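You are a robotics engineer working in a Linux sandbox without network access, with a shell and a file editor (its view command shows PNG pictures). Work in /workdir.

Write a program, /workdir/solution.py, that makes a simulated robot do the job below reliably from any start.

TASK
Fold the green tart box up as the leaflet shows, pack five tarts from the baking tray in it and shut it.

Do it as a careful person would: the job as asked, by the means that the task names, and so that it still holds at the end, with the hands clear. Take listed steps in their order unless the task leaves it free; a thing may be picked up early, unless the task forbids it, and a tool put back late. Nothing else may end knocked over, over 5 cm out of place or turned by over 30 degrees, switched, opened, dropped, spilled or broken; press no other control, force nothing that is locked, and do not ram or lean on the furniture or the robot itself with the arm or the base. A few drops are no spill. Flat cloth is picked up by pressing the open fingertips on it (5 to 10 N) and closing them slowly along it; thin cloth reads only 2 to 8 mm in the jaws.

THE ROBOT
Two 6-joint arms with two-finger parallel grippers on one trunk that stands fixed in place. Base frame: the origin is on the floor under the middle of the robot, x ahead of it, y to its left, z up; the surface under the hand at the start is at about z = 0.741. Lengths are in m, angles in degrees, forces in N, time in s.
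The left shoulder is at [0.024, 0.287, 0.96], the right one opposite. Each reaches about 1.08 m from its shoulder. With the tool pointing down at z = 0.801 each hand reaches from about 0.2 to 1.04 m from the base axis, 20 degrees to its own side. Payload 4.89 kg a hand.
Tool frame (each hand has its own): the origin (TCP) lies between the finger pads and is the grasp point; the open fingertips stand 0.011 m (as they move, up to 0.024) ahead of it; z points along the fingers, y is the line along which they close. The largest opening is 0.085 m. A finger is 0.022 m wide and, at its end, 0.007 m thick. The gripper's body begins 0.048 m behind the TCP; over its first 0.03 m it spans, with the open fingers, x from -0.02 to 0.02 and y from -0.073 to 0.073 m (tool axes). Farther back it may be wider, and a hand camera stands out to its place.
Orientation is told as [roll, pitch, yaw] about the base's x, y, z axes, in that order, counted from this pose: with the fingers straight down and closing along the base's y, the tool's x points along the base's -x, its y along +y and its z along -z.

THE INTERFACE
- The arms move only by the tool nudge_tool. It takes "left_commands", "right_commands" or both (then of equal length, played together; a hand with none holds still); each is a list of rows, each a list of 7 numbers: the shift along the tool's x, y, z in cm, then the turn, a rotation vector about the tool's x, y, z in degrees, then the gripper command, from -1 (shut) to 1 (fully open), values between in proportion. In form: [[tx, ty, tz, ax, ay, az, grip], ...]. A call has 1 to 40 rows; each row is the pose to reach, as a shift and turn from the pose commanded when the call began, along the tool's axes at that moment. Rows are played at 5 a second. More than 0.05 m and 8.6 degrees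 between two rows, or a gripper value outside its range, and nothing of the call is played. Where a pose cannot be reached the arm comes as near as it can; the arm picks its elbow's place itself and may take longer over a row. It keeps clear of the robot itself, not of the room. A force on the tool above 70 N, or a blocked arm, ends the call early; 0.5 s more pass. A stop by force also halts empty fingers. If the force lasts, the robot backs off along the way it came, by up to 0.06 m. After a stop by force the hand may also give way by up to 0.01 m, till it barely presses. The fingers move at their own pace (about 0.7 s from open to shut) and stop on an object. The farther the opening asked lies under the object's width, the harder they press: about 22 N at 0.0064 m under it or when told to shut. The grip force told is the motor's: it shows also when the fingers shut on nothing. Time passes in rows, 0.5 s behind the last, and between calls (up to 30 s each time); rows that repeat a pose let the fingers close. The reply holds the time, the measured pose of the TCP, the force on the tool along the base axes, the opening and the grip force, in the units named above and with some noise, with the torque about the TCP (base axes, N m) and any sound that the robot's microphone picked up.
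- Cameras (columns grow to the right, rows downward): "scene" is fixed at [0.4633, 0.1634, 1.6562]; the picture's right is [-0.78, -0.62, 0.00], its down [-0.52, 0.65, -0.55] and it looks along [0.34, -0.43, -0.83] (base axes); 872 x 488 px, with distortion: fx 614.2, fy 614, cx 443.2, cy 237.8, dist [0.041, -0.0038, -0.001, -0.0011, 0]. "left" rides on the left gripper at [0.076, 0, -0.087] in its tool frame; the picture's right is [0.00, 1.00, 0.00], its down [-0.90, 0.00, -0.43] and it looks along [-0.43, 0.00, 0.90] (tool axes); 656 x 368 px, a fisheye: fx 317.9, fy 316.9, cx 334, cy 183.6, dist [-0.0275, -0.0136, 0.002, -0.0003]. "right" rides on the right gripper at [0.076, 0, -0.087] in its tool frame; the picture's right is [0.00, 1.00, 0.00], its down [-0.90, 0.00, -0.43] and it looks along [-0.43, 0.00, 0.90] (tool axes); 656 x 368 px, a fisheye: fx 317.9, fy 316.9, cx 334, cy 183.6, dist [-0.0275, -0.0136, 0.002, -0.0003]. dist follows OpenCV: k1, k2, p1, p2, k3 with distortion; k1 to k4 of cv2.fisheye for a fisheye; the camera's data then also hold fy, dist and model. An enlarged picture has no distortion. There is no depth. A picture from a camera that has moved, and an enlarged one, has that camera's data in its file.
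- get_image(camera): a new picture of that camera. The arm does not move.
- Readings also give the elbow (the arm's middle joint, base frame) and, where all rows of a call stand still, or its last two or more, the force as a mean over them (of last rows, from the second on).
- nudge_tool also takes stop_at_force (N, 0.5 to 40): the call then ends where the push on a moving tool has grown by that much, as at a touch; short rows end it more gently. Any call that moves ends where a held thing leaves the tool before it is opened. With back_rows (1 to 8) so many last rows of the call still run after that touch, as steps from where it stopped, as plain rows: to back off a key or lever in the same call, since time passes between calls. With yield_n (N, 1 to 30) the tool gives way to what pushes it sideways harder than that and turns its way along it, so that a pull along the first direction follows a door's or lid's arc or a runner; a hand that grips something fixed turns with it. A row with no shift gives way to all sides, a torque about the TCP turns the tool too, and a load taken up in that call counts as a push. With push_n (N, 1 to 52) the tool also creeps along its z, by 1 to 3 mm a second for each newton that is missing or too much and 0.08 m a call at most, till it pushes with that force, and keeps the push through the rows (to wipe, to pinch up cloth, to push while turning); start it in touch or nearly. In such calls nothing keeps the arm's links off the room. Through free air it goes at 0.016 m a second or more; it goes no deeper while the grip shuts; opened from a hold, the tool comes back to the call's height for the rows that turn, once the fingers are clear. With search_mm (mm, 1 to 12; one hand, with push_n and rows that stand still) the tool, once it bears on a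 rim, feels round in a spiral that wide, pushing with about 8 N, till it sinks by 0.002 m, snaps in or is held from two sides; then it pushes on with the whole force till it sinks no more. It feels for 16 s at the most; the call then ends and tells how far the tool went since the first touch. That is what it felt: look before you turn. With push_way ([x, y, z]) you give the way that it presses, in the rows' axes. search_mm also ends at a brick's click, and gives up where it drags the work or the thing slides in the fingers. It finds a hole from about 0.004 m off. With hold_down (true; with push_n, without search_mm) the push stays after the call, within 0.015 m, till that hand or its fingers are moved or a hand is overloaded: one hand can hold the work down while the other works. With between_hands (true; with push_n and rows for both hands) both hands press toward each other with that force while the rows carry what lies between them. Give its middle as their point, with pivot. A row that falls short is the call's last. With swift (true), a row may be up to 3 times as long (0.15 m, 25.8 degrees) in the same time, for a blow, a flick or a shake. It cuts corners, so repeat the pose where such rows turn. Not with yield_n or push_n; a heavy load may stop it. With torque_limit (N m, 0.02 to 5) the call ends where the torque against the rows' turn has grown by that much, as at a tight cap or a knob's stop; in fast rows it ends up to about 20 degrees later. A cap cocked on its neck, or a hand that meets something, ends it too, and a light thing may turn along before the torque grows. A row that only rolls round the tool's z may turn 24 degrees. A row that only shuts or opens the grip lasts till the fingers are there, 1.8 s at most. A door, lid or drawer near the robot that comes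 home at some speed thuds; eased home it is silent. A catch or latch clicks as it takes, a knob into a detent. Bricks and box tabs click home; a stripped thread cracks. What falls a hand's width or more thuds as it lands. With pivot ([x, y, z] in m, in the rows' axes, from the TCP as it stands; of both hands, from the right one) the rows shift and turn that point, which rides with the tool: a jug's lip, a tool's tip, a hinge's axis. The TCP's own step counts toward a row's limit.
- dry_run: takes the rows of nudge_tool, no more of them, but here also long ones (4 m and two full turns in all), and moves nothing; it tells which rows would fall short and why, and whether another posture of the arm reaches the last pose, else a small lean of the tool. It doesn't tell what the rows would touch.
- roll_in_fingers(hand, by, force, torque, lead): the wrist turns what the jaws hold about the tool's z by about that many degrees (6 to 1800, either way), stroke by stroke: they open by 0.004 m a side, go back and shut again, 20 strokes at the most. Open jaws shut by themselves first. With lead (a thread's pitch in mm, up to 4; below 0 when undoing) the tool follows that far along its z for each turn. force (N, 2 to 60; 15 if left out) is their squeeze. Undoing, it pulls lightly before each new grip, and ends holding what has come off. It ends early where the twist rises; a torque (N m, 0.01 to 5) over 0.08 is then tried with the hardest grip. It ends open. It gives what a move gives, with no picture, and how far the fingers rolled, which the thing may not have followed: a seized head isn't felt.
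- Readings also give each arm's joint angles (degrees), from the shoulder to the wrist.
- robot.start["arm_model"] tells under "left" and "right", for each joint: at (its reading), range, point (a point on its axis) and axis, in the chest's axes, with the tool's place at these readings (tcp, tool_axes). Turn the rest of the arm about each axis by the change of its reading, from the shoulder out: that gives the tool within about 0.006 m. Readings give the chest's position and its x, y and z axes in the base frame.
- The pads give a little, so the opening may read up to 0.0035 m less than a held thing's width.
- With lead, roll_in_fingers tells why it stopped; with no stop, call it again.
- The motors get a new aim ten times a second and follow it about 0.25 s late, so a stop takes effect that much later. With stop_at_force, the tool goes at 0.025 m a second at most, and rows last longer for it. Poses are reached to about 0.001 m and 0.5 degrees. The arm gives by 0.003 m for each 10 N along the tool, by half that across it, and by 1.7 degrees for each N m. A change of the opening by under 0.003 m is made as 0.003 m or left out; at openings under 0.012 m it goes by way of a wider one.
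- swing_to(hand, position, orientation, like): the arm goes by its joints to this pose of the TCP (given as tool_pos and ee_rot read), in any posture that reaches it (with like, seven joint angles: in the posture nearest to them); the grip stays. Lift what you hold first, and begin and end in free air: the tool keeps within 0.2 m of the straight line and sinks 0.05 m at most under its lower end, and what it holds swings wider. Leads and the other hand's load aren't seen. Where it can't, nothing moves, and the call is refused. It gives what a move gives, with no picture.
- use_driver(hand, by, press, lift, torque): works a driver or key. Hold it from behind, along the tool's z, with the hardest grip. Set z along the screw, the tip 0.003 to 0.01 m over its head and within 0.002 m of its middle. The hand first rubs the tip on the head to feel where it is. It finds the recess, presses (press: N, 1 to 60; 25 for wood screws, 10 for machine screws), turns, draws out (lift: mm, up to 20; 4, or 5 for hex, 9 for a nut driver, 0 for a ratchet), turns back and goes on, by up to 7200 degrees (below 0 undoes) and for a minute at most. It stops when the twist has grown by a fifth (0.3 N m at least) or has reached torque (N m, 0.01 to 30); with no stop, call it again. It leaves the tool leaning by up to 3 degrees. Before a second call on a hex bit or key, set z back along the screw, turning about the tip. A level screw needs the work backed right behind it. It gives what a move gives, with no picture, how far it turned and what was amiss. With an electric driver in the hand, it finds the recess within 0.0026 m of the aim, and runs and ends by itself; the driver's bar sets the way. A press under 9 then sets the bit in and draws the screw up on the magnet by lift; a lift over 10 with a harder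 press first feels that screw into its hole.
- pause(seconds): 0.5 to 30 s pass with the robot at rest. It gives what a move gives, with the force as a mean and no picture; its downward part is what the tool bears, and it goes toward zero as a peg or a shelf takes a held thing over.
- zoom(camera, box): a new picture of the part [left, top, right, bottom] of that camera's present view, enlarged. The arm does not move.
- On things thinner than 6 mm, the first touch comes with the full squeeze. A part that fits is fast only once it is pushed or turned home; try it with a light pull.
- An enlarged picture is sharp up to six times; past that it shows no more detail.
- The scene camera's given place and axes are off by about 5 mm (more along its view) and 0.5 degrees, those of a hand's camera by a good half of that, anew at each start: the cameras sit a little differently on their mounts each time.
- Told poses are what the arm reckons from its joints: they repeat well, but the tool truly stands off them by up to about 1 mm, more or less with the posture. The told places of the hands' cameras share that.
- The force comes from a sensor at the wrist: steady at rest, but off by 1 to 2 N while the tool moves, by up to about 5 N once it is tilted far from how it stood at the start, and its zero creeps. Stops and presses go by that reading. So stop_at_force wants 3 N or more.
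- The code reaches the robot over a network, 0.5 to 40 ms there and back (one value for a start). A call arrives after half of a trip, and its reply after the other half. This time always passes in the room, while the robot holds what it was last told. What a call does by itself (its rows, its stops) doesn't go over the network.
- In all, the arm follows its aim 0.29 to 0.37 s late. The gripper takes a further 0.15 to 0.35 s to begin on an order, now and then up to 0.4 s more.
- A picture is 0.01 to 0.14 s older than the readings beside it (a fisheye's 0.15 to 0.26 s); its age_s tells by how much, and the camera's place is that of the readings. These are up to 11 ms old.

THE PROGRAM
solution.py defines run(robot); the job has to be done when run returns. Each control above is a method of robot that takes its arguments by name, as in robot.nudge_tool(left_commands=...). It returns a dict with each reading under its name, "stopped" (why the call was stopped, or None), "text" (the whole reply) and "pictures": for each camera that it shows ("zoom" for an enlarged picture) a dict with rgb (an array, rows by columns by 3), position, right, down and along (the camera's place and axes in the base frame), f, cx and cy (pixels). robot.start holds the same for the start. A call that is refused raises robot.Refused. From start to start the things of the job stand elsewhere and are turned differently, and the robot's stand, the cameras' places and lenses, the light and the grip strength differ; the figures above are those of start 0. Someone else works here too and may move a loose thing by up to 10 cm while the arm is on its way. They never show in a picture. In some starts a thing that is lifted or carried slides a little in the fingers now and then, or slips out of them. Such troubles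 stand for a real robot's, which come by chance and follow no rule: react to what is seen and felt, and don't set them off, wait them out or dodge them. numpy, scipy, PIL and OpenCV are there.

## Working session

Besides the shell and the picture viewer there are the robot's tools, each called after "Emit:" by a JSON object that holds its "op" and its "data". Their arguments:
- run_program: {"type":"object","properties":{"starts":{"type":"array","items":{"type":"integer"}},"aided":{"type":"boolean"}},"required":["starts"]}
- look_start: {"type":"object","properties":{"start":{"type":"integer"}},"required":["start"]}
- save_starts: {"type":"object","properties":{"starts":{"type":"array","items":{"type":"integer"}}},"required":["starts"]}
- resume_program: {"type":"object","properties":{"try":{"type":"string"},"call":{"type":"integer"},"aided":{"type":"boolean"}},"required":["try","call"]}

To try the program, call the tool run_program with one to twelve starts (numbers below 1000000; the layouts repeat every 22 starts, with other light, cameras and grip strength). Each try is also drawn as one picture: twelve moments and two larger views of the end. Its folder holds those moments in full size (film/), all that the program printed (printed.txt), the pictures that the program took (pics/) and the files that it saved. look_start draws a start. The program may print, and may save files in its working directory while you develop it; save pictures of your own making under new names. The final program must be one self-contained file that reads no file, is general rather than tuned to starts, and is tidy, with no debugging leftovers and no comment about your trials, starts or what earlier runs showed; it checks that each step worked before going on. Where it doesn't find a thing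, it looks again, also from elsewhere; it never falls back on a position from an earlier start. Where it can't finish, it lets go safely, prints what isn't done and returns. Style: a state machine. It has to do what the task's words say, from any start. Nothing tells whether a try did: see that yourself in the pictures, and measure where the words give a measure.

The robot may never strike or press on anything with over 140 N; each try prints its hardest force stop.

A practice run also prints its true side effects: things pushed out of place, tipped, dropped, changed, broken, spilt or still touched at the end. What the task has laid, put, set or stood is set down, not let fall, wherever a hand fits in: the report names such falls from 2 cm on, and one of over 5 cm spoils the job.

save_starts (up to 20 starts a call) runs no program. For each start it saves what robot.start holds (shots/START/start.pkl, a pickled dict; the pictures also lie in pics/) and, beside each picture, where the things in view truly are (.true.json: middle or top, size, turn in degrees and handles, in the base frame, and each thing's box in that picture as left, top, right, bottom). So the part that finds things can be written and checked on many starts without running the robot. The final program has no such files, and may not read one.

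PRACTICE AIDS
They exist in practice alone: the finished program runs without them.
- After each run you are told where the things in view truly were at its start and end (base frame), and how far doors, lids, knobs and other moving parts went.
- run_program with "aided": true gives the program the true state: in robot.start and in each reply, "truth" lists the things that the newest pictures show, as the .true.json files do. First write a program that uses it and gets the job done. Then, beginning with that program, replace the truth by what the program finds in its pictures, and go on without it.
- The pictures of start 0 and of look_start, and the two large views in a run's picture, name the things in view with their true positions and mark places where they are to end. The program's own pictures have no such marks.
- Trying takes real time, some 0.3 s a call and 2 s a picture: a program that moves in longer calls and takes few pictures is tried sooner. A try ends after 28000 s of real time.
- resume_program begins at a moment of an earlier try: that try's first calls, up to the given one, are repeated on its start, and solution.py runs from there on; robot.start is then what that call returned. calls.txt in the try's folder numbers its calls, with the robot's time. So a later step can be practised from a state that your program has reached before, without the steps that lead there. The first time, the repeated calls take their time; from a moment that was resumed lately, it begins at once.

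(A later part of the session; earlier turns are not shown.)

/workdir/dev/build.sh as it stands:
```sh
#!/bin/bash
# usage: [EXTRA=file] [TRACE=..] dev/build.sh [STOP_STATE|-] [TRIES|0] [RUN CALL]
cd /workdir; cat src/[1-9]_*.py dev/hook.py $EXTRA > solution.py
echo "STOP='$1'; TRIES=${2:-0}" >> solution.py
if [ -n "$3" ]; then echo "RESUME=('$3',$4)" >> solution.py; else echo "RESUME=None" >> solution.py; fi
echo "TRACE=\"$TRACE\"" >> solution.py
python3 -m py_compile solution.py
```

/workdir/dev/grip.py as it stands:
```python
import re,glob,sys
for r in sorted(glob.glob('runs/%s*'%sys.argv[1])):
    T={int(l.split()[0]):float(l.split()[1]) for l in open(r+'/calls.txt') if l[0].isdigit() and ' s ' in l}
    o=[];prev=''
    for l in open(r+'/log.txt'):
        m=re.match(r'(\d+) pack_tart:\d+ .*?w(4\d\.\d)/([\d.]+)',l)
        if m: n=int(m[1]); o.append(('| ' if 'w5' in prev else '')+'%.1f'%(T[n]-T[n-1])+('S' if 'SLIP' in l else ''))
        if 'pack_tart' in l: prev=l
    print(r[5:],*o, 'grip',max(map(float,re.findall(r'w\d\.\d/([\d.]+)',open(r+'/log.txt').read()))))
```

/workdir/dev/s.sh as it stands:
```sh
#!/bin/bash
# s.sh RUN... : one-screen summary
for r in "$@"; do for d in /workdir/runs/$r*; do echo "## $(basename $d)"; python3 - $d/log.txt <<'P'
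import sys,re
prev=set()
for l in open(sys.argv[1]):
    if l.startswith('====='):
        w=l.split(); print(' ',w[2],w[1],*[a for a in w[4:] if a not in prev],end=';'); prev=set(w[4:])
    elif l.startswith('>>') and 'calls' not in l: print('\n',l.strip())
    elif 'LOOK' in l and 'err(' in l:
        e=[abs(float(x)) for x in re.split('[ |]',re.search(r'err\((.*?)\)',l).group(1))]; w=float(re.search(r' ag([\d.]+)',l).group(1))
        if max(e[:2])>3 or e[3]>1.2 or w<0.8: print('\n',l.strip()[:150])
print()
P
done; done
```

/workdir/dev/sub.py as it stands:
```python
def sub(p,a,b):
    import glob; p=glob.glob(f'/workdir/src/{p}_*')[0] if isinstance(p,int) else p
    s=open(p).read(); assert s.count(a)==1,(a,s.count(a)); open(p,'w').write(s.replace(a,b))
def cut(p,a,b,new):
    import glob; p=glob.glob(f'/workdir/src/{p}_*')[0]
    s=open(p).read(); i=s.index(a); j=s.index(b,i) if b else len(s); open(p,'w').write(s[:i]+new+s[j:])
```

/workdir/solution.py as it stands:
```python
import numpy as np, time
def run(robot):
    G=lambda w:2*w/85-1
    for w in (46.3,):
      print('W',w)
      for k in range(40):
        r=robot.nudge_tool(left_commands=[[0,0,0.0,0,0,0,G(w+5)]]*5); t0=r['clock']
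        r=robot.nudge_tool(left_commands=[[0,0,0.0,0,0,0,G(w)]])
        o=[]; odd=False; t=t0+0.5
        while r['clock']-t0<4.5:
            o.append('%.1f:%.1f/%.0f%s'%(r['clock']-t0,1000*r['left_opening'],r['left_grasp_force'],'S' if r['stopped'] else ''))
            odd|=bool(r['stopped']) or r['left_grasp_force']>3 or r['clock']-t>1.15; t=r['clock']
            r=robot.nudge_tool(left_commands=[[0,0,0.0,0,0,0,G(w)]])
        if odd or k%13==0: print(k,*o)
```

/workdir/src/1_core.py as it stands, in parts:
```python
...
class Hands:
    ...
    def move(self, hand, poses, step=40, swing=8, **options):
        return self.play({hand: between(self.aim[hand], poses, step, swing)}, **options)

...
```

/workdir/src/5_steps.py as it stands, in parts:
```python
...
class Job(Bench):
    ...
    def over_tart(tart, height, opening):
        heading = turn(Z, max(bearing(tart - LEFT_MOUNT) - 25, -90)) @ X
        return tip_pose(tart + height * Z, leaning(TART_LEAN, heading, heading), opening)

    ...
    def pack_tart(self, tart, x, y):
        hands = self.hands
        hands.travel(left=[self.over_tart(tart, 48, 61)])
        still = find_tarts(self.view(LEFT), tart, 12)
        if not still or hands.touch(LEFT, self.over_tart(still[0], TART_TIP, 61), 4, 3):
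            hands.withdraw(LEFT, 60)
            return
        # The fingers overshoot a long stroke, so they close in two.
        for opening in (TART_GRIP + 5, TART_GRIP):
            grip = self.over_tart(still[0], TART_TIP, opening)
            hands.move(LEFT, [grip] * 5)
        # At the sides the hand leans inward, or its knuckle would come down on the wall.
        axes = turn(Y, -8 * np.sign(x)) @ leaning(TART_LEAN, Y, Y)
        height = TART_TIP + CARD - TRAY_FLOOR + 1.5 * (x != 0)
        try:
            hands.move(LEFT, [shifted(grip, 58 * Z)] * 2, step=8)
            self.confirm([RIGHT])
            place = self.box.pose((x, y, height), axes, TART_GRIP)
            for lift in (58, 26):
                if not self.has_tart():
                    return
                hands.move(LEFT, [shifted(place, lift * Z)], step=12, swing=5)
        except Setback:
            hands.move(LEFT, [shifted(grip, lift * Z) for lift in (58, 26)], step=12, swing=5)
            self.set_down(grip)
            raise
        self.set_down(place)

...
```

```bash
cd /workdir && cat > /tmp/e.py <<'E'
exec(open('/workdir/dev/sub.py').read())
sub(5,'''        # The fingers overshoot a long stroke, so they close in two.
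        for opening in (TART_GRIP + 5, TART_GRIP):
            grip = self.over_tart(still[0], TART_TIP, opening)
            hands.move(LEFT, [grip] * 5)
''','''        # The fingers overshoot a long stroke, and need some seconds to settle on soft food.
        for opening, rows in ((TART_GRIP + 5, 5), (TART_GRIP, 18)):
            grip = self.over_tart(still[0], TART_TIP, opening)
            hands.move(LEFT, [grip] * rows)
''')
E
python3 /tmp/e.py; dev/build.sh - 0
```

```text
(no output)
```

Emit:
{"op": "run_program", "data": {"starts": [9,10,12,13,15,18,19], "aided": true}}

```text
start 9: the program ran to its end; ended at 853 s after 375 calls; force stops 0; side effects: none; picture: runs/073_start9/film.png
truly, at the start (base frame, m): green tart box middle [0.749, -0.299, 0.735], turned 169.0 degrees; tart middle [0.734, 0.128, 0.749], turned -26.0 degrees; green tart box inside top [0.748, -0.3, 0.737], turned 169.0 degrees; tart middle [0.8, 0.208, 0.749], turned -176.0 degrees; tart middle [0.811, 0.059, 0.749], turned 24.0 degrees; tart middle [0.728, 0.203, 0.749], turned -126.0 degrees; tart middle [0.805, 0.133, 0.749], turned -76.0 degrees; green tart box right side middle [0.638, -0.278, 0.735], turned to 0.0 degrees (shut 90.0, open 0.0); green tart box right front ear middle [0.661, -0.162, 0.735], turned to -0.0 degrees (shut 90.0, open 0.0); green tart box front wall middle [0.771, -0.184, 0.735], turned to -0.0 degrees (shut 90.0, open 0.0); green tart box right back ear middle [0.617, -0.393, 0.735], turned to 0.0 degrees (shut 90.0, open 0.0); green tart box back wall middle [0.727, -0.414, 0.735], turned to -0.0 degrees (shut 90.0, open 0.0); green tart box wall top middle [0.776, -0.155, 0.735], turned to -0.0 degrees (shut 90.0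, open 0.0); green tart box left side middle [0.859, -0.32, 0.735], turned to 0.0 degrees (shut 90.0, open 0.0); green tart box inner wall middle [0.781, -0.127, 0.735], turned to 0.0 degrees (shut 90.0, open 0.0); green tart box left front ear middle [0.881, -0.204, 0.735], turned to -0.0 degrees (shut 90.0, open 0.0)
truly, at the end (base frame, m): green tart box middle [0.682, -0.16, 0.735], turned 175.0 degrees; green tart box inside top [0.682, -0.162, 0.737], turned 175.0 degrees; green tart box wall top middle [0.69, -0.072, 0.786], turned to 86.9 degrees (shut 90.0, open 0.0); green tart box back wall middle [0.674, -0.252, 0.761], turned to 88.6 degrees (shut 90.0, open 0.0); green tart box front wall middle [0.691, -0.069, 0.761], turned to 89.4 degrees (shut 90.0, open 0.0); green tart box inner wall middle [0.69, -0.076, 0.761], turned to 92.3 degrees (shut 90.0, open 0.0); green tart box lid flap middle [0.69, -0.08, 0.761], turned to 87.3 degrees (shut 90.0, open 0.0); green tart box lid middle [0.682, -0.166, 0.784], turned to 92.7 degrees (shut 90.0, open 0.0); green tart box right back ear middle [0.616, -0.243, 0.761], turned to 89.5 degrees (shut 90.0, open 0.0); baking tray middle [0.769, 0.131, 0.739], turned -176.0 degrees; green tart box left lid wing middle [0.762, -0.171, 0.764], turned to 94.9 degrees (shut 90.0, open 0.0); green tart box left side middle [0.769, -0.168, 0.761], turned to 89.4 degrees (shut 90.0, open 0.0); green tart box right lid wing middle [0.603, -0.156, 0.764], turned to 97.0 degrees (shut 90.0, open 0.0); green tart box right side middle [0.596, -0.152, 0.761], turned to 89.4 degrees (shut 90.0, open 0.0); leaflet middle [1.083, -0.24, 0.866], turned -81.0 degrees
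truly, parts that move: green tart box right side turns from 90 (shut) to 0 (open) degrees: 0 at the start, 0 to 154.9 on the way, 89.4 at the end; green tart box right front ear turns from 90 (shut) to 0 (open) degrees: -0 at the start, -59.1 to 150 on the way, 89.6 at the end; green tart box front wall turns from 90 (shut) to 0 (open) degrees: -0 at the start, -0 to 90.6 on the way, 89.4 at the end; green tart box right back ear turns from 90 (shut) to 0 (open) degrees: 0 at the start, -59.1 to 150.6 on the way, 89.5 at the end; green tart box back wall turns from 90 (shut) to 0 (open) degrees: -0 at the start, -0.2 to 90.5 on the way, 88.6 at the end; green tart box wall top turns from 90 (shut) to 0 (open) degrees: -0 at the start, -0.5 to 98 on the way, 86.9 at the end; green tart box left side turns from 90 (shut) to 0 (open) degrees: 0 at the start, 0 to 150.5 on the way, 89.4 at the end; green tart box inner wall turns from 90 (shut) to 0 (open) degrees: 0 at the start, 0 to 108.5 on the way, 92.3 at the end
Done: the box is folded, holds five tarts and is shut.
calls 375 real 918 NS89 NF90 FW89 NB90 BW89 WT87 FS89 IW92 FF90 LID93 FB90 NW97 FWG95 FL87

start 10: the program ran to its end; ended at 834 s after 376 calls; force stops 0; side effects: none; picture: runs/073_start10/film.png
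truly, at the start (base frame, m): green tart box middle [0.824, -0.223, 0.732], turned 166.0 degrees; tart middle [0.844, 0.121, 0.745], turned 133.0 degrees; green tart box inside top [0.824, -0.225, 0.733], turned 166.0 degrees; tart middle [0.687, 0.067, 0.745], turned -77.0 degrees; tart middle [0.77, 0.13, 0.745], turned -127.0 degrees; tart middle [0.762, 0.058, 0.745], turned -177.0 degrees; tart middle [0.836, 0.05, 0.745], turned 83.0 degrees; green tart box right back ear middle [0.687, -0.309, 0.732], turned to 0.0 degrees (shut 90.0, open 0.0); green tart box right side middle [0.715, -0.196, 0.732], turned to 0.0 degrees (shut 90.0, open 0.0); baking tray middle [0.766, 0.094, 0.735], turned 83.0 degrees; green tart box right lid wing middle [0.668, -0.423, 0.732], turned to 0.0 degrees (shut 90.0, open 0.0); green tart box back wall middle [0.795, -0.337, 0.732], turned to -0.0 degrees (shut 90.0, open 0.0); green tart box right front ear middle [0.745, -0.082, 0.732], turned to -0.0 degrees (shut 90.0, open 0.0); green tart box lid middle [0.767, -0.446, 0.732], turned to 0.0 degrees (shut 90.0, open 0.0); green tart box lid flap middle [0.74, -0.55, 0.732], turned to 0.0 degrees (shut 90.0, open 0.0); green tart box front wall middle [0.853, -0.11, 0.732], turned to -0.0 degrees (shut 90.0, open 0.0)
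truly, at the end (base frame, m): green tart box middle [0.68, -0.159, 0.732], turned -179.0 degrees; green tart box inside top [0.681, -0.161, 0.733], turned -179.0 degrees; green tart box wall top middle [0.679, -0.07, 0.783], turned to 85.6 degrees (shut 90.0, open 0.0); green tart box back wall middle [0.682, -0.251, 0.758], turned to 88.3 degrees (shut 90.0, open 0.0); green tart box front wall middle [0.679, -0.067, 0.758], turned to 89.5 degrees (shut 90.0, open 0.0); green tart box inner wall middle [0.679, -0.074, 0.758], turned to 93.5 degrees (shut 90.0, open 0.0); green tart box lid middle [0.681, -0.165, 0.781], turned to 93.0 degrees (shut 90.0, open 0.0); green tart box lid flap middle [0.679, -0.078, 0.758], turned to 86.9 degrees (shut 90.0, open 0.0); baking tray middle [0.766, 0.094, 0.735], turned 83.0 degrees; green tart box left side middle [0.767, -0.157, 0.758], turned to 89.4 degrees (shut 90.0, open 0.0); green tart box right lid wing middle [0.601, -0.164, 0.761], turned to 96.1 degrees (shut 90.0, open 0.0); green tart box right side middle [0.594, -0.161, 0.758], turned to 89.4 degrees (shut 90.0, open 0.0)
truly, parts that move: green tart box right back ear turns from 90 (shut) to 0 (open) degrees: 0 at the start, -62.2 to 151.7 on the way, 89.5 at the end; green tart box right side turns from 90 (shut) to 0 (open) degrees: 0 at the start, 0 to 155.9 on the way, 89.4 at the end; green tart box right lid wing turns from 90 (shut) to 0 (open) degrees: 0 at the start, 0 to 164.4 on the way, 96.1 at the end; green tart box back wall turns from 90 (shut) to 0 (open) degrees: -0 at the start, -0.2 to 90.5 on the way, 88.3 at the end; green tart box right front ear turns from 90 (shut) to 0 (open) degrees: -0 at the start, -62.2 to 149.6 on the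 way, 89.6 at the end; green tart box lid turns from 90 (shut) to 0 (open) degrees: 0 at the start, -1.5 to 93 on the way, 93 at the end; green tart box lid flap turns from 90 (shut) to 0 (open) degrees: 0 at the start, -0.6 to 118.5 on the way, 86.9 at the end; green tart box front wall turns from 90 (shut) to 0 (open) degrees: -0 at the start, -0 to 90.6 on the way, 89.5 at the end
Done: the box is folded, holds five tarts and is shut.
calls 376 real 896 NB90 NS89 NW96 BW88 NF90 LID93 FL87 FW90 FB90 FWG93 FS89 WT86 FF90 IW94

start 12: the program ran to its end; ended at 848 s after 381 calls; force stops 0; side effects: none; picture: runs/073_start12/film.png
truly, at the start (base frame, m): green tart box middle [0.835, -0.159, 0.75], turned 166.0 degrees; tart middle [0.792, 0.118, 0.764], turned 179.0 degrees; green tart box inside top [0.835, -0.161, 0.752], turned 166.0 degrees; tart middle [0.866, 0.104, 0.764], turned 79.0 degrees; tart middle [0.718, 0.133, 0.764], turned -81.0 degrees; tart middle [0.88, 0.174, 0.764], turned 129.0 degrees; tart middle [0.806, 0.189, 0.764], turned -131.0 degrees; green tart box right back ear middle [0.699, -0.246, 0.75], turned to 0.0 degrees (shut 90.0, open 0.0); green tart box right side middle [0.726, -0.133, 0.75], turned to 0.0 degrees (shut 90.0, open 0.0); green tart box right lid wing middle [0.681, -0.361, 0.75], turned to 0.0 degrees (shut 90.0, open 0.0); green tart box back wall middle [0.807, -0.273, 0.75], turned to -0.0 degrees (shut 90.0, open 0.0); green tart box right front ear middle [0.754, -0.019, 0.75], turned to -0.0 degrees (shut 90.0, open 0.0); green tart box lid middle [0.781, -0.382, 0.75], turned to 0.0 degrees (shut 90.0, open 0.0); green tart box front wall middle [0.863, -0.045, 0.75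], turned to -0.0 degrees (shut 90.0, open 0.0); green tart box left back ear middle [0.916, -0.299, 0.75], turned to 0.0 degrees (shut 90.0, open 0.0); green tart box lid flap middle [0.756, -0.487, 0.75], turned to 0.0 degrees (shut 90.0, open 0.0)
truly, at the end (base frame, m): green tart box inside top [0.688, -0.157, 0.752], turned -179.0 degrees; green tart box wall top middle [0.686, -0.067, 0.802], turned to 86.6 degrees (shut 90.0, open 0.0); green tart box back wall middle [0.69, -0.248, 0.776], turned to 87.6 degrees (shut 90.0, open 0.0); green tart box front wall middle [0.686, -0.064, 0.776], turned to 89.4 degrees (shut 90.0, open 0.0); green tart box inner wall middle [0.686, -0.071, 0.777], turned to 92.6 degrees (shut 90.0, open 0.0); green tart box lid middle [0.688, -0.163, 0.799], turned to 93.6 degrees (shut 90.0, open 0.0); green tart box lid flap middle [0.686, -0.076, 0.777], turned to 86.2 degrees (shut 90.0, open 0.0); green tart box right back ear middle [0.632, -0.246, 0.776], turned to 89.4 degrees (shut 90.0, open 0.0); green tart box left side middle [0.774, -0.154, 0.776], turned to 89.5 degrees (shut 90.0, open 0.0); baking tray middle [0.799, 0.154, 0.754], turned 79.0 degrees; green tart box right lid wing middle [0.608, -0.162, 0.779], turned to 95.6 degrees (shut 90.0, open 0.0); green tart box right side middle [0.601, -0.158, 0.776], turned to 89.5 degrees (shut 90.0, open 0.0); leaflet middle [1.11, -0.198, 0.881], turned -104.0 degrees
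truly, parts that move: green tart box right back ear turns from 90 (shut) to 0 (open) degrees: 0 at the start, -59 to 151.3 on the way, 89.4 at the end; green tart box right side turns from 90 (shut) to 0 (open) degrees: 0 at the start, 0 to 154.9 on the way, 89.5 at the end; green tart box right lid wing turns from 90 (shut) to 0 (open) degrees: 0 at the start, 0 to 163.9 on the way, 95.6 at the end; green tart box back wall turns from 90 (shut) to 0 (open) degrees: -0 at the start, -0.1 to 90.5 on the way, 87.6 at the end; green tart box right front ear turns from 90 (shut) to 0 (open) degrees: -0 at the start, -59 to 149.6 on the way, 89.6 at the end; green tart box lid turns from 90 (shut) to 0 (open) degrees: 0 at the start, -1.5 to 93.6 on the way, 93.6 at the end; green tart box front wall turns from 90 (shut) to 0 (open) degrees: -0 at the start, -0 to 90.6 on the way, 89.4 at the end; green tart box left back ear turns from 90 (shut) to 0 (open) degrees: 0 at the start, -41.1 to 149.5 on the way, 89.4 at the end
Done: the box is folded, holds five tarts and is shut.
calls 381 real 899 NB89 NS90 NW96 BW88 NF90 LID94 FW89 FB89 FL86 FWG93 FS90 WT87 IW93 FF90

start 13: the program ran to its end; ended at 853 s after 387 calls; force stops 0; side effects: none; picture: runs/073_start13/film.png
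truly, at the start (base frame, m): green tart box middle [0.805, -0.259, 0.748], turned 176.0 degrees; tart middle [0.901, 0.045, 0.762], turned 70.0 degrees; green tart box inside top [0.805, -0.261, 0.75], turned 176.0 degrees; tart middle [0.833, 0.021, 0.762], turned 20.0 degrees; tart middle [0.783, 0.162, 0.762], turned -140.0 degrees; tart middle [0.876, 0.116, 0.762], turned 170.0 degrees; tart middle [0.808, 0.092, 0.762], turned 120.0 degrees; green tart box right side middle [0.694, -0.25, 0.748], turned to 0.0 degrees (shut 90.0, open 0.0); green tart box right back ear middle [0.685, -0.367, 0.748], turned to 0.0 degrees (shut 90.0, open 0.0); green tart box right front ear middle [0.703, -0.133, 0.748], turned to -0.0 degrees (shut 90.0, open 0.0); green tart box back wall middle [0.796, -0.376, 0.748], turned to -0.0 degrees (shut 90.0, open 0.0); green tart box right lid wing middle [0.686, -0.483, 0.748], turned to 0.0 degrees (shut 90.0, open 0.0); green tart box front wall middle [0.814, -0.142, 0.748], turned to -0.0 degrees (shut 90.0, open 0.0); baking tray middle [0.842, 0.104, 0.752], turned 20.0 degrees; green tart box wall top middle [0.817, -0.113, 0.748], turned to -0.0 degrees (shut 90.0, open 0.0); green tart box lid middle [0.788, -0.488, 0.748], turned to 0.0 degrees (shut 90.0, open 0.0)
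truly, at the end (base frame, m): green tart box middle [0.695, -0.152, 0.748], turned -174.0 degrees; green tart box inside top [0.695, -0.153, 0.75], turned -174.0 degrees; green tart box wall top middle [0.686, -0.064, 0.8], turned to 85.7 degrees (shut 90.0, open 0.0); green tart box back wall middle [0.704, -0.243, 0.774], turned to 89.0 degrees (shut 90.0, open 0.0); green tart box front wall middle [0.686, -0.06, 0.774], turned to 89.5 degrees (shut 90.0, open 0.0); green tart box inner wall middle [0.687, -0.067, 0.775], turned to 93.5 degrees (shut 90.0, open 0.0); green tart box lid middle [0.696, -0.158, 0.797], turned to 92.6 degrees (shut 90.0, open 0.0); green tart box lid flap middle [0.687, -0.071, 0.774], turned to 87.4 degrees (shut 90.0, open 0.0); green tart box left side middle [0.782, -0.143, 0.774], turned to 89.4 degrees (shut 90.0, open 0.0); baking tray middle [0.842, 0.104, 0.752], turned 20.0 degrees; green tart box right lid wing middle [0.616, -0.163, 0.777], turned to 95.7 degrees (shut 90.0, open 0.0); green tart box right side middle [0.609, -0.16, 0.774], turned to 89.4 degrees (shut 90.0, open 0.0); leaflet middle [1.122, -0.334, 0.88], turned -86.0 degrees
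truly, parts that move: green tart box right side turns from 90 (shut) to 0 (open) degrees: 0 at the start, 0 to 154.9 on the way, 89.4 at the end; green tart box right back ear turns from 90 (shut) to 0 (open) degrees: 0 at the start, -59.1 to 152.2 on the way, 89.5 at the end; green tart box right front ear turns from 90 (shut) to 0 (open) degrees: -0 at the start, -59.1 to 149.4 on the way, 89.6 at the end; green tart box back wall turns from 90 (shut) to 0 (open) degrees: -0 at the start, -0.2 to 90.5 on the way, 89 at the end; green tart box right lid wing turns from 90 (shut) to 0 (open) degrees: 0 at the start, 0 to 163.9 on the way, 95.7 at the end; green tart box front wall turns from 90 (shut) to 0 (open) degrees: -0 at the start, -0 to 90.6 on the way, 89.5 at the end; green tart box wall top turns from 90 (shut) to 0 (open) degrees: -0 at the start, -0 to 98 on the way, 85.7 at the end; green tart box lid turns from 90 (shut) to 0 (open) degrees: 0 at the start, -1.5 to 92.6 on the way, 92.6 at the end
Done: the box is folded, holds five tarts and is shut.
calls 387 real 947 NS89 NB90 NF90 BW89 NW96 FW90 WT86 LID93 IW94 FS89 FB90 FF90 FWG94 FL87

start 15: the program ran to its end; ended at 876 s after 402 calls; force stops 0; side effects: none; picture: runs/073_start15/film.png
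truly, at the start (base frame, m): green tart box middle [0.717, -0.23, 0.745], turned -167.0 degrees; tart middle [0.864, 0.053, 0.758], turned 76.0 degrees; green tart box inside top [0.717, -0.232, 0.746], turned -167.0 degrees; tart middle [0.772, 0.102, 0.758], turned -74.0 degrees; tart middle [0.792, 0.032, 0.758], turned -24.0 degrees; tart middle [0.917, 0.143, 0.758], turned 126.0 degrees; tart middle [0.844, 0.122, 0.758], turned 26.0 degrees; green tart box right side middle [0.608, -0.256, 0.745], turned to 0.0 degrees (shut 90.0, open 0.0); green tart box right back ear middle [0.635, -0.37, 0.745], turned to 0.0 degrees (shut 90.0, open 0.0); green tart box back wall middle [0.744, -0.345, 0.745], turned to -0.0 degrees (shut 90.0, open 0.0); green tart box right front ear middle [0.581, -0.142, 0.745], turned to -0.0 degrees (shut 90.0, open 0.0); green tart box right lid wing middle [0.671, -0.48, 0.745], turned to 0.0 degrees (shut 90.0, open 0.0); green tart box front wall middle [0.69, -0.116, 0.745], turned to -0.0 degrees (shut 90.0, open 0.0); green tart box lid middle [0.77, -0.454, 0.745], turned to 0.0 degrees (shut 90.0, open 0.0); green tart box left side middle [0.826, -0.205, 0.745], turned to 0.0 degrees (shut 90.0, open 0.0); green tart box wall top middle [0.683, -0.088, 0.745], turned to -0.0 degrees (shut 90.0, open 0.0)
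truly, at the end (base frame, m): green tart box middle [0.677, -0.16, 0.745], turned 174.0 degrees; green tart box inside top [0.677, -0.161, 0.746], turned 174.0 degrees; green tart box wall top middle [0.687, -0.072, 0.796], turned to 84.8 degrees (shut 90.0, open 0.0); green tart box back wall middle [0.667, -0.251, 0.77], turned to 89.3 degrees (shut 90.0, open 0.0); green tart box front wall middle [0.687, -0.068, 0.77], turned to 89.5 degrees (shut 90.0, open 0.0); green tart box inner wall middle [0.686, -0.076, 0.771], turned to 94.4 degrees (shut 90.0, open 0.0); green tart box lid middle [0.677, -0.165, 0.793], turned to 92.5 degrees (shut 90.0, open 0.0); green tart box right back ear middle [0.61, -0.241, 0.77], turned to 89.6 degrees (shut 90.0, open 0.0); green tart box lid flap middle [0.686, -0.079, 0.769], turned to 87.6 degrees (shut 90.0, open 0.0); green tart box left side middle [0.763, -0.169, 0.77], turned to 89.4 degrees (shut 90.0, open 0.0); baking tray middle [0.854, 0.088, 0.748], turned -74.0 degrees; green tart box right lid wing middle [0.597, -0.154, 0.773], turned to 94.5 degrees (shut 90.0, open 0.0); green tart box right side middle [0.591, -0.15, 0.77], turned to 89.4 degrees (shut 90.0, open 0.0); leaflet middle [1.068, -0.321, 0.876], turned -85.0 degrees
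truly, parts that move: green tart box right side turns from 90 (shut) to 0 (open) degrees: 0 at the start, 0 to 155.1 on the way, 89.4 at the end; green tart box right back ear turns from 90 (shut) to 0 (open) degrees: 0 at the start, -59.6 to 150.8 on the way, 89.6 at the end; green tart box back wall turns from 90 (shut) to 0 (open) degrees: -0 at the start, -0.3 to 90.5 on the way, 89.3 at the end; green tart box right front ear turns from 90 (shut) to 0 (open) degrees: -0 at the start, -59.7 to 148.7 on the way, 89.6 at the end; green tart box right lid wing turns from 90 (shut) to 0 (open) degrees: 0 at the start, 0 to 162 on the way, 94.5 at the end; green tart box front wall turns from 90 (shut) to 0 (open) degrees: -0 at the start, -0 to 90.6 on the way, 89.5 at the end; green tart box lid turns from 90 (shut) to 0 (open) degrees: 0 at the start, -1.4 to 92.5 on the way, 92.5 at the end; green tart box left side turns from 90 (shut) to 0 (open) degrees: 0 at the start, 0 to 150 on the way, 89.4 at the end
Done: the box is folded, holds five tarts and is shut.
calls 402 real 929 NS89 NB90 BW89 NF90 NW94 FW90 LID92 FS89 WT85 IW94 FB90 FF90 FWG93 FL88

start 18: the program ran to its end; ended at 815 s after 364 calls; force stops 0; side effects: none; picture: runs/073_start18/film.png
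truly, at the start (base frame, m): green tart box middle [0.701, -0.292, 0.746], turned 157.0 degrees; tart middle [0.822, 0.113, 0.759], turned 110.0 degrees; green tart box inside top [0.7, -0.294, 0.747], turned 157.0 degrees; tart middle [0.766, 0.159, 0.759], turned 60.0 degrees; tart middle [0.774, 0.055, 0.759], turned 10.0 degrees; tart middle [0.814, 0.217, 0.759], turned 160.0 degrees; tart middle [0.718, 0.101, 0.759], turned -40.0 degrees; green tart box right side middle [0.598, -0.248, 0.746], turned to 0.0 degrees (shut 90.0, open 0.0); green tart box right back ear middle [0.551, -0.355, 0.746], turned to 0.0 degrees (shut 90.0, open 0.0); green tart box back wall middle [0.654, -0.4, 0.746], turned to -0.0 degrees (shut 90.0, open 0.0); green tart box right front ear middle [0.645, -0.14, 0.746], turned to -0.0 degrees (shut 90.0, open 0.0); green tart box front wall middle [0.747, -0.185, 0.746], turned to -0.0 degrees (shut 90.0, open 0.0); baking tray middle [0.794, 0.136, 0.749], turned -40.0 degrees; green tart box wall top middle [0.759, -0.158, 0.746], turned to -0.0 degrees (shut 90.0, open 0.0); green tart box right lid wing middle [0.515, -0.465, 0.746], turned to 0.0 degrees (shut 90.0, open 0.0); green tart box left side middle [0.804, -0.337, 0.746], turned to 0.0 degrees (shut 90.0, open 0.0)
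truly, at the end (base frame, m): green tart box inside top [0.66, -0.164, 0.747], turned 176.0 degrees; green tart box wall top middle [0.666, -0.074, 0.797], turned to 85.4 degrees (shut 90.0, open 0.0); green tart box back wall middle [0.654, -0.254, 0.771], turned to 87.7 degrees (shut 90.0, open 0.0); green tart box front wall middle [0.666, -0.07, 0.771], turned to 89.5 degrees (shut 90.0, open 0.0); green tart box inner wall middle [0.665, -0.077, 0.772], turned to 93.8 degrees (shut 90.0, open 0.0); green tart box lid middle [0.659, -0.169, 0.794], turned to 94.1 degrees (shut 90.0, open 0.0); green tart box right back ear middle [0.596, -0.246, 0.772], turned to 89.5 degrees (shut 90.0, open 0.0); green tart box lid flap middle [0.665, -0.082, 0.77], turned to 85.6 degrees (shut 90.0, open 0.0); green tart box left side middle [0.746, -0.168, 0.771], turned to 89.6 degrees (shut 90.0, open 0.0); baking tray middle [0.794, 0.136, 0.749], turned -40.0 degrees; green tart box right lid wing middle [0.579, -0.161, 0.774], turned to 94.5 degrees (shut 90.0, open 0.0); green tart box right side middle [0.573, -0.156, 0.771], turned to 89.6 degrees (shut 90.0, open 0.0); leaflet middle [1.04, -0.385, 0.877], turned -112.0 degrees
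truly, parts that move: green tart box right side turns from 90 (shut) to 0 (open) degrees: 0 at the start, 0 to 155.3 on the way, 89.6 at the end; green tart box right back ear turns from 90 (shut) to 0 (open) degrees: 0 at the start, -60.4 to 152 on the way, 89.5 at the end; green tart box back wall turns from 90 (shut) to 0 (open) degrees: -0 at the start, -0.2 to 90.5 on the way, 87.7 at the end; green tart box right front ear turns from 90 (shut) to 0 (open) degrees: -0 at the start, -60.5 to 150.5 on the way, 89.6 at the end; green tart box front wall turns from 90 (shut) to 0 (open) degrees: -0 at the start, -0 to 90.5 on the way, 89.5 at the end; green tart box wall top turns from 90 (shut) to 0 (open) degrees: -0 at the start, -0.3 to 98 on the way, 85.4 at the end; green tart box right lid wing turns from 90 (shut) to 0 (open) degrees: 0 at the start, 0 to 162.1 on the way, 94.5 at the end; green tart box left side turns from 90 (shut) to 0 (open) degrees: 0 at the start, 0 to 151.8 on the way, 89.6 at the end
Done: the box is folded, holds five tarts and is shut.
calls 364 real 885 NS90 NB90 BW88 NF90 FW90 WT85 NW94 FS90 FB89 LID94 FWG96 IW94 FF90 FL86

start 19: the program ran to its end; ended at 845 s after 376 calls; force stops 0; side effects: none; picture: runs/073_start19/film.png
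truly, at the start (base frame, m): green tart box middle [0.722, -0.211, 0.739], turned 163.0 degrees; tart middle [0.893, 0.21, 0.752], turned -85.0 degrees; green tart box inside top [0.721, -0.212, 0.74], turned 163.0 degrees; tart middle [0.934, 0.15, 0.752], turned -135.0 degrees; tart middle [0.955, 0.252, 0.752], turned 175.0 degrees; tart middle [0.873, 0.108, 0.752], turned -35.0 degrees; tart middle [0.996, 0.193, 0.752], turned 125.0 degrees; green tart box back wall middle [0.687, -0.323, 0.739], turned to -0.0 degrees (shut 90.0, open 0.0); green tart box left back ear middle [0.795, -0.355, 0.739], turned to 0.0 degrees (shut 90.0, open 0.0); green tart box right back ear middle [0.58, -0.29, 0.739], turned to 0.0 degrees (shut 90.0, open 0.0); green tart box left side middle [0.829, -0.243, 0.739], turned to -0.0 degrees (shut 90.0, open 0.0); green tart box lid middle [0.655, -0.43, 0.739], turned to -0.0 degrees (shut 90.0, open 0.0); green tart box right side middle [0.614, -0.178, 0.739], turned to -0.0 degrees (shut 90.0, open 0.0); green tart box left lid wing middle [0.751, -0.463, 0.739], turned to 0.0 degrees (shut 90.0, open 0.0); green tart box right lid wing middle [0.556, -0.403, 0.739], turned to 0.0 degrees (shut 90.0, open 0.0); green tart box front wall middle [0.756, -0.099, 0.739], turned to -0.0 degrees (shut 90.0, open 0.0)
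truly, at the end (base frame, m): green tart box inside top [0.676, -0.152, 0.74], turned -178.0 degrees; green tart box wall top middle [0.672, -0.062, 0.79], turned to 86.0 degrees (shut 90.0, open 0.0); green tart box back wall middle [0.679, -0.242, 0.764], turned to 89.1 degrees (shut 90.0, open 0.0); green tart box front wall middle [0.672, -0.058, 0.764], turned to 89.4 degrees (shut 90.0, open 0.0); green tart box inner wall middle [0.672, -0.065, 0.765], turned to 93.2 degrees (shut 90.0, open 0.0); green tart box lid middle [0.676, -0.156, 0.788], turned to 92.1 degrees (shut 90.0, open 0.0); green tart box lid flap middle [0.672, -0.069, 0.765], turned to 88.0 degrees (shut 90.0, open 0.0); green tart box right back ear middle [0.621, -0.241, 0.765], turned to 89.5 degrees (shut 90.0, open 0.0); green tart box left lid wing middle [0.756, -0.15, 0.768], turned to 95.0 degrees (shut 90.0, open 0.0); green tart box left side middle [0.762, -0.147, 0.764], turned to 89.4 degrees (shut 90.0, open 0.0); green tart box right lid wing middle [0.596, -0.156, 0.768], turned to 96.4 degrees (shut 90.0, open 0.0); green tart box right side middle [0.589, -0.153, 0.764], turned to 89.4 degrees (shut 90.0, open 0.0); baking tray middle [0.914, 0.18, 0.742], turned 125.0 degrees; leaflet middle [1.1, -0.296, 0.87], turned -102.0 degrees
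truly, parts that move: green tart box back wall turns from 90 (shut) to 0 (open) degrees: -0 at the start, -0.1 to 90.5 on the way, 89.1 at the end; green tart box left back ear turns from 90 (shut) to 0 (open) degrees: 0 at the start, -43.5 to 149.6 on the way, 89.5 at the end; green tart box right back ear turns from 90 (shut) to 0 (open) degrees: 0 at the start, -62.4 to 150.8 on the way, 89.5 at the end; green tart box left side turns from 90 (shut) to 0 (open) degrees: -0 at the start, -0 to 150.7 on the way, 89.4 at the end; green tart box lid turns from 90 (shut) to 0 (open) degrees: -0 at the start, -1.5 to 92.1 on the way, 92.1 at the end; green tart box right side turns from 90 (shut) to 0 (open) degrees: -0 at the start, -0 to 156 on the way, 89.4 at the end; green tart box left lid wing turns from 90 (shut) to 0 (open) degrees: 0 at the start, 0 to 162.6 on the way, 95 at the end; green tart box right lid wing turns from 90 (shut) to 0 (open) degrees: 0 at the start, 0 to 165 on the way, 96.4 at the end
Done: the box is folded, holds five tarts and is shut.
calls 376 real 945 BW89 FB90 NB90 FS89 LID92 NS89 FWG95 NW96 FW89 NF90 IW93 WT86 FF90 FL88
```

```bash
cd /workdir; dev/s.sh 073
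```

```text
## 073_start10
  0 survey;  18 raise_sides;  89 fold_back_ears NB-32 NS86 NF-32 FB-18 FS87 FF-18;  108 fold_front_ears NB81 NS82 FB80 FS79;  126 raise_front_wall NS79 NF80 FS78 FF82;  151 lock_front_wall NS82 FW45 IW1;  192 raise_back_wall NB80 NS90 NF90 FW89 FS90 WT90 FF90 IW89;  220 fold_wings NB85 NS89 BW38 LID7 FB85 FS89 WT86 IW94;  259 fold_flap NW96 BW37 LID8 FWG93;  271 pack_tarts NB84 BW32 FL57 FB84;  357 shut_lid;
 >> Done: the box is folded, holds five tarts and is shut.
  376 end NB90 BW88 LID93 FL87 FW90 FB90;
## 073_start12
  0 survey;  18 raise_sides;  87 fold_back_ears NB-30 NS84 NF-30 FB-18 FS87 FF-18;  106 fold_front_ears NB80 NS81 FB80 FS80;  124 raise_front_wall NS79 NF80 FS78 FF83;  149 lock_front_wall NS82 FW44 IW1;  190 raise_back_wall NS90 NF90 FW89 FS90 WT91 IW88 FF90;  218 fold_wings NB85 NS89 BW37 LID8 FB84 FS89 WT87 IW93;  257 fold_flap NB84 NW96 BW35 LID9 FWG93;  269 pack_tarts BW32 FL57;  362 shut_lid;
 >> Done: the box is folded, holds five tarts and is shut.
  381 end NB89 NS90 BW88 LID94 FB89 FL86 FS90;
## 073_start13
  0 survey;  18 raise_sides;  91 fold_back_ears NS85 NB-30 NF-30 FS87 FB-19 FF-19;  109 fold_front_ears NS80 NB81 FS80 FB80;  127 raise_front_wall NS79 NF80 FS79 FF81;
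 LOOK 157 (707 -247 183.1) err(0.8 -0.6 0.3|-0.1) ag0.77
  163 lock_front_wall NS83 FW44 IW1 FB79;  204 raise_back_wall NS90 NF90 FW89 WT90 IW89 FS90 FF90;  232 fold_wings NS89 NB84 BW37 WT86 LID8 IW94 FS89 FB84;  271 fold_flap NB85 BW38 NW96 FB85 FWG94;
 LOOK 274 (702 -158 185.9) err(-0.6 -3.3 0.3|0.9) ag0.87
  283 pack_tarts NB83 BW31 FB83 FL57;  368 shut_lid;
 LOOK 372 (697 -154 186.8) err(-0.9 -2.5 0.3|1.2) ag0.79

 >> Done: the box is folded, holds five tarts and is shut.
  387 end NB90 BW89 FW90 LID93 FB90 FL87;
## 073_start15
  0 survey;  18 raise_sides;  79 fold_back_ears NS85 NB-30 NF-30 FS87 FB-18 FF-18;  98 fold_front_ears NS81 NB80 FS79 FB79;  116 raise_front_wall NS79 NF79 FS78 FF81;  141 lock_front_wall NS81 FW43 IW1;  182 raise_back_wall NS90 NF90 FW89 FS90 WT91 IW89 FF90;  210 fold_wings NS89 NB84 BW37 FW90 LID6 FS89 WT85 IW94 FB84;  249 fold_flap NB85 NW95 LID8 FWG93;  261 pack_tarts NB84 BW33 NW94 FW89 FL56;  383 shut_lid;
 >> Done: the box is folded, holds five tarts and is shut.
  402 end NB90 BW89 FW90 LID92 FB90 FL88;
## 073_start18
  0 survey;  18 raise_sides;  78 fold_back_ears NS85 NB-31 NF-31 FS88 FB-22 FF-22;  97 fold_front_ears NS81 NB81 FS81 FB79;  115 raise_front_wall NS78 NF80 FS80 FF81;  140 lock_front_wall NS81 FW44 IW1;  181 raise_back_wall NS90 NF90 FW89 WT91 FS90 FB78 IW88 FF90;  209 fold_wings NS89 NB85 BW37 FW90 WT85 FS89 FB84 LID7 IW94;  248 fold_flap NB84 BW36 FW89 NW95 LID8 FWG96;  260 pack_tarts BW32 FL56;  345 shut_lid;
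 >> Done: the box is folded, holds five tarts and is shut.
  364 end NS90 NB90 BW88 FW90 NW94 FS90 FB89 LID94 FL86;
## 073_start19
  0 survey;  18 raise_sides;  78 fold_back_ears FB-19 NB-32 FS87 NS86 NF-32 FF-19;  97 fold_front_ears FB80 NB80 FS80 NS82;  115 raise_front_wall FS78 NS79 NF80 FF82;  140 lock_front_wall NS82 FW45 IW1;  169 raise_back_wall FS90 NS90 FW89 NF90 IW88 WT91 FF90;  209 fold_wings BW36 FB84 NB84 FS89 LID8 NS89 IW93 WT86;  248 fold_flap BW37 FB85 NB85 FWG95 NW96;  260 pack_tarts BW29 FB83 NB83 LID7 FL58;  357 shut_lid;
 >> Done: the box is folded, holds five tarts and is shut.
  376 end BW89 FB90 NB90 LID92 FL88;
## 073_start9
  0 survey;  18 raise_sides;  77 fold_back_ears NS86 NF-30 NB-30 FS87 FF-19 FB-19;  96 fold_front_ears NS81 NB80 FS80 FB80;  114 raise_front_wall NS79 NF80 FS79 FF83;
 LOOK 132 (685 -236 174.2) err(0.1 -0.9 0.2|-0.0) ag0.77
  139 lock_front_wall NS82 FW44 IW1 FB79;  180 raise_back_wall NS90 NF90 FW89 WT91 FS90 IW89 FF90;  208 fold_wings NS89 NB85 BW37 WT87 FS89 IW92 LID7 FB85;  247 fold_flap LID8 NW97 FWG95;
 LOOK 250 (683 -157 177.9) err(-2.3 -0.7 0.2|1.9) ag0.90
  259 pack_tarts NB84 BW32 FB84 FL57;  356 shut_lid LID7;
 >> Done: the box is folded, holds five tarts and is shut.
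  375 end NB90 BW89 LID93 FB90 FL87;
```

```bash
cd /workdir && cat src/[1-9]_*.py > backup/v2.py; python3 dev/grip.py 073; for s in 9 12 15 19; do echo "## $s"; grep -E 'pack_tart|set_down|seek' runs/073_start$s/log.txt | grep -B1 -A1 -E 'SLIP|:1276|TOUCH|w4[5-7]\.[0-9]/0\.[0-3]' | sed -E 's/ d\(.*t0\)//' | cut -c1-130 | head -24; done
```

```text
073_start10 | 4.7 2.5 5.4 1.2 | 4.4 2.5 5.6 1.3 | 2.1S 3.1 2.4 5.1 1.3 | 4.7 2.5 5.0 1.2 | 4.7 2.4 5.9 1.3 grip 29.3
073_start12 | 4.7 2.5 6.3 1.3 | 4.6 2.5 6.8 1.2 | 4.7 2.4 5.9 1.3 | 4.7 2.5 5.9 1.3 | 4.6 2.5 6.8 1.2 grip 26.3
073_start13 | 4.7 2.4 4.8 1.3 | 4.4 2.5 6.2 1.2 | 4.4 2.5 5.6 1.2 | 4.7 2.5 5.3 1.3 | 4.7 2.4 5.8 1.3 grip 42.1
073_start15 | 4.4 2.4 5.2 1.2 | 1.9S 2.7 2.4 6.2 1.2 | 4.4 2.4 5.6 1.2 | 4.6 2.4 5.5 1.2 | 1.9S 3.1 2.4 6.9 1.3 grip 30.0
073_start18 | 4.8 2.5 5.5 1.3 | 4.7 2.5 6.1 1.3 | 4.5 2.5 6.1 1.3 | 4.5 2.4 5.8 1.3 | 4.9 2.4 7.2 1.2 grip 35.2
073_start19 | 4.5 2.5 6.6 1.2 | 4.7 2.5 8.3 1.3 | 1.8S 2.9 2.5 7.8 1.2 | 1.9S 3.3 2.5 7.8 1.2 | 4.7 2.5 8.8 1.3 grip 44.0
073_start9 | 4.7 2.5 5.6 1.4 | 4.5 2.5 6.6 1.3 | 4.6 2.5 6.2 1.3 | 4.6 2.5 6.2 1.3 | 4.8 2.5 6.6 1.4 grip 22.0
## 9
350 pack_tart:1292 L(34.4 -42.1 41.0)w47.3/0.6 F(-1 1 0) T(34 -43 40 t8)  
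351 set_down:1305 L(33.6 -41.6 15.7)w47.3/1.6 F(-0 1 0) T(34 -43 16 t6) SLIP 
352 set_down:1306 L(34.1 -41.6 15.6)w55.9/0.1 F(-1 1 -0)  
## 12
289 pack_tart:1273 L(-107.1 -273.4 47.7)w61.2/0.0 F(-0 -0 -0) T(-51 -297 16)  
291 pack_tart:1276 L(-107.2 -273.7 108.2)w61.6/0.0 F(1 0 -0)  
295 seek_tart:1263 L(-51.9 -297.0 99.1)w83.6/0.0 F(0 -0 -0)  
## 15
281 pack_tart:1273 L(-62.4 -274.0 48.3)w61.2/0.0 F(0 -0 -0) T(-90 -261 15)  
283 pack_tart:1276 L(-62.3 -274.1 108.3)w61.2/0.1 F(-0 0 -0)  
287 seek_tart:1263 L(-92.1 -260.7 98.7)w82.8/0.0 F(-0 -0 1)  
289 pack_tart:1273 L(-88.4 -260.2 48.6)w60.7/0.0 F(0 -0 0)  
291 pack_tart:1275 L(-88.4 -260.1 20.8)w60.7/0.1 F(-0 0 -0) TOUCH 
292 pack_tart:1276 L(-88.4 -260.2 81.0)w60.7/0.0 F(-0 0 -0)  
296 seek_tart:1263 L(-92.4 -261.1 99.5)w83.9/0.0 F(-1 -0 1)  
298 pack_tart:1273 L(-89.1 -259.9 48.5)w60.7/0.1 F(0 -0 1)  
300 pack_tart:1275 L(-89.2 -259.5 20.5)w60.7/0.1 F(0 0 -1) TOUCH 
301 pack_tart:1276 L(-89.2 -259.5 80.4)w60.7/0.0 F(0 -0 -1)  
305 seek_tart:1263 L(-92.1 -259.9 99.5)w85.1/0.1 F(-1 -0 1)  
307 pack_tart:1273 L(-89.3 -260.9 48.5)w61.2/0.1 F(0 -0 -0)  
309 pack_tart:1275 L(-89.0 -259.0 19.9)w61.2/0.1 F(0 0 -0) T(-136 -305 15) TOUCH 
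310 pack_tart:1276 L(-88.6 -258.9 80.3)w61.2/0.0 F(0 0 -0)  
314 seek_tart:1263 L(-91.2 -260.6 99.2)w82.8/0.1 F(-0 -0 1)  
--
319 pack_tart:1281 L(-90.0 -258.7 15.5)w51.5/0.1 F(-0 -0 0)  
320 pack_tart:1281 L(-89.3 -258.8 16.1)w47.6/0.9 F(-0 0 0) T(-88 -259 15) SLIP 
321 pack_tart:1281 L(-89.4 -258.8 16.1)w47.6/0.9 F(-0 0 -0)  
--
371 pack_tart:1281 L(-199.6 -332.0 15.5)w52.0/0.0 F(0 -1 0)  
372 pack_tart:1281 L(-199.5 -331.7 15.5)w47.1/0.7 F(0 -1 1) SLIP 
373 pack_tart:1281 L(-199.5 -331.7 15.6)w47.1/1.4 F(-0 -1 1)  
## 19
300 pack_tart:1281 L(-228.8 -353.2 15.1)w51.2/0.2 F(0 -0 -0)  
301 pack_tart:1281 L(-228.9 -354.2 15.3)w47.2/1.0 F(0 -0 0) SLIP 
302 pack_tart:1281 L(-228.9 -354.2 15.3)w47.2/1.0 F(-0 0 -0)  
--
318 pack_tart:1281 L(-329.6 -334.4 16.1)w51.9/0.2 F(-0 -0 -1)  
319 pack_tart:1281 L(-329.9 -334.2 16.6)w47.2/1.3 F(-0 0 -0) SLIP 
320 pack_tart:1281 L(-330.3 -334.3 15.9)w47.2/1.1 F(-0 -0 1)  
```

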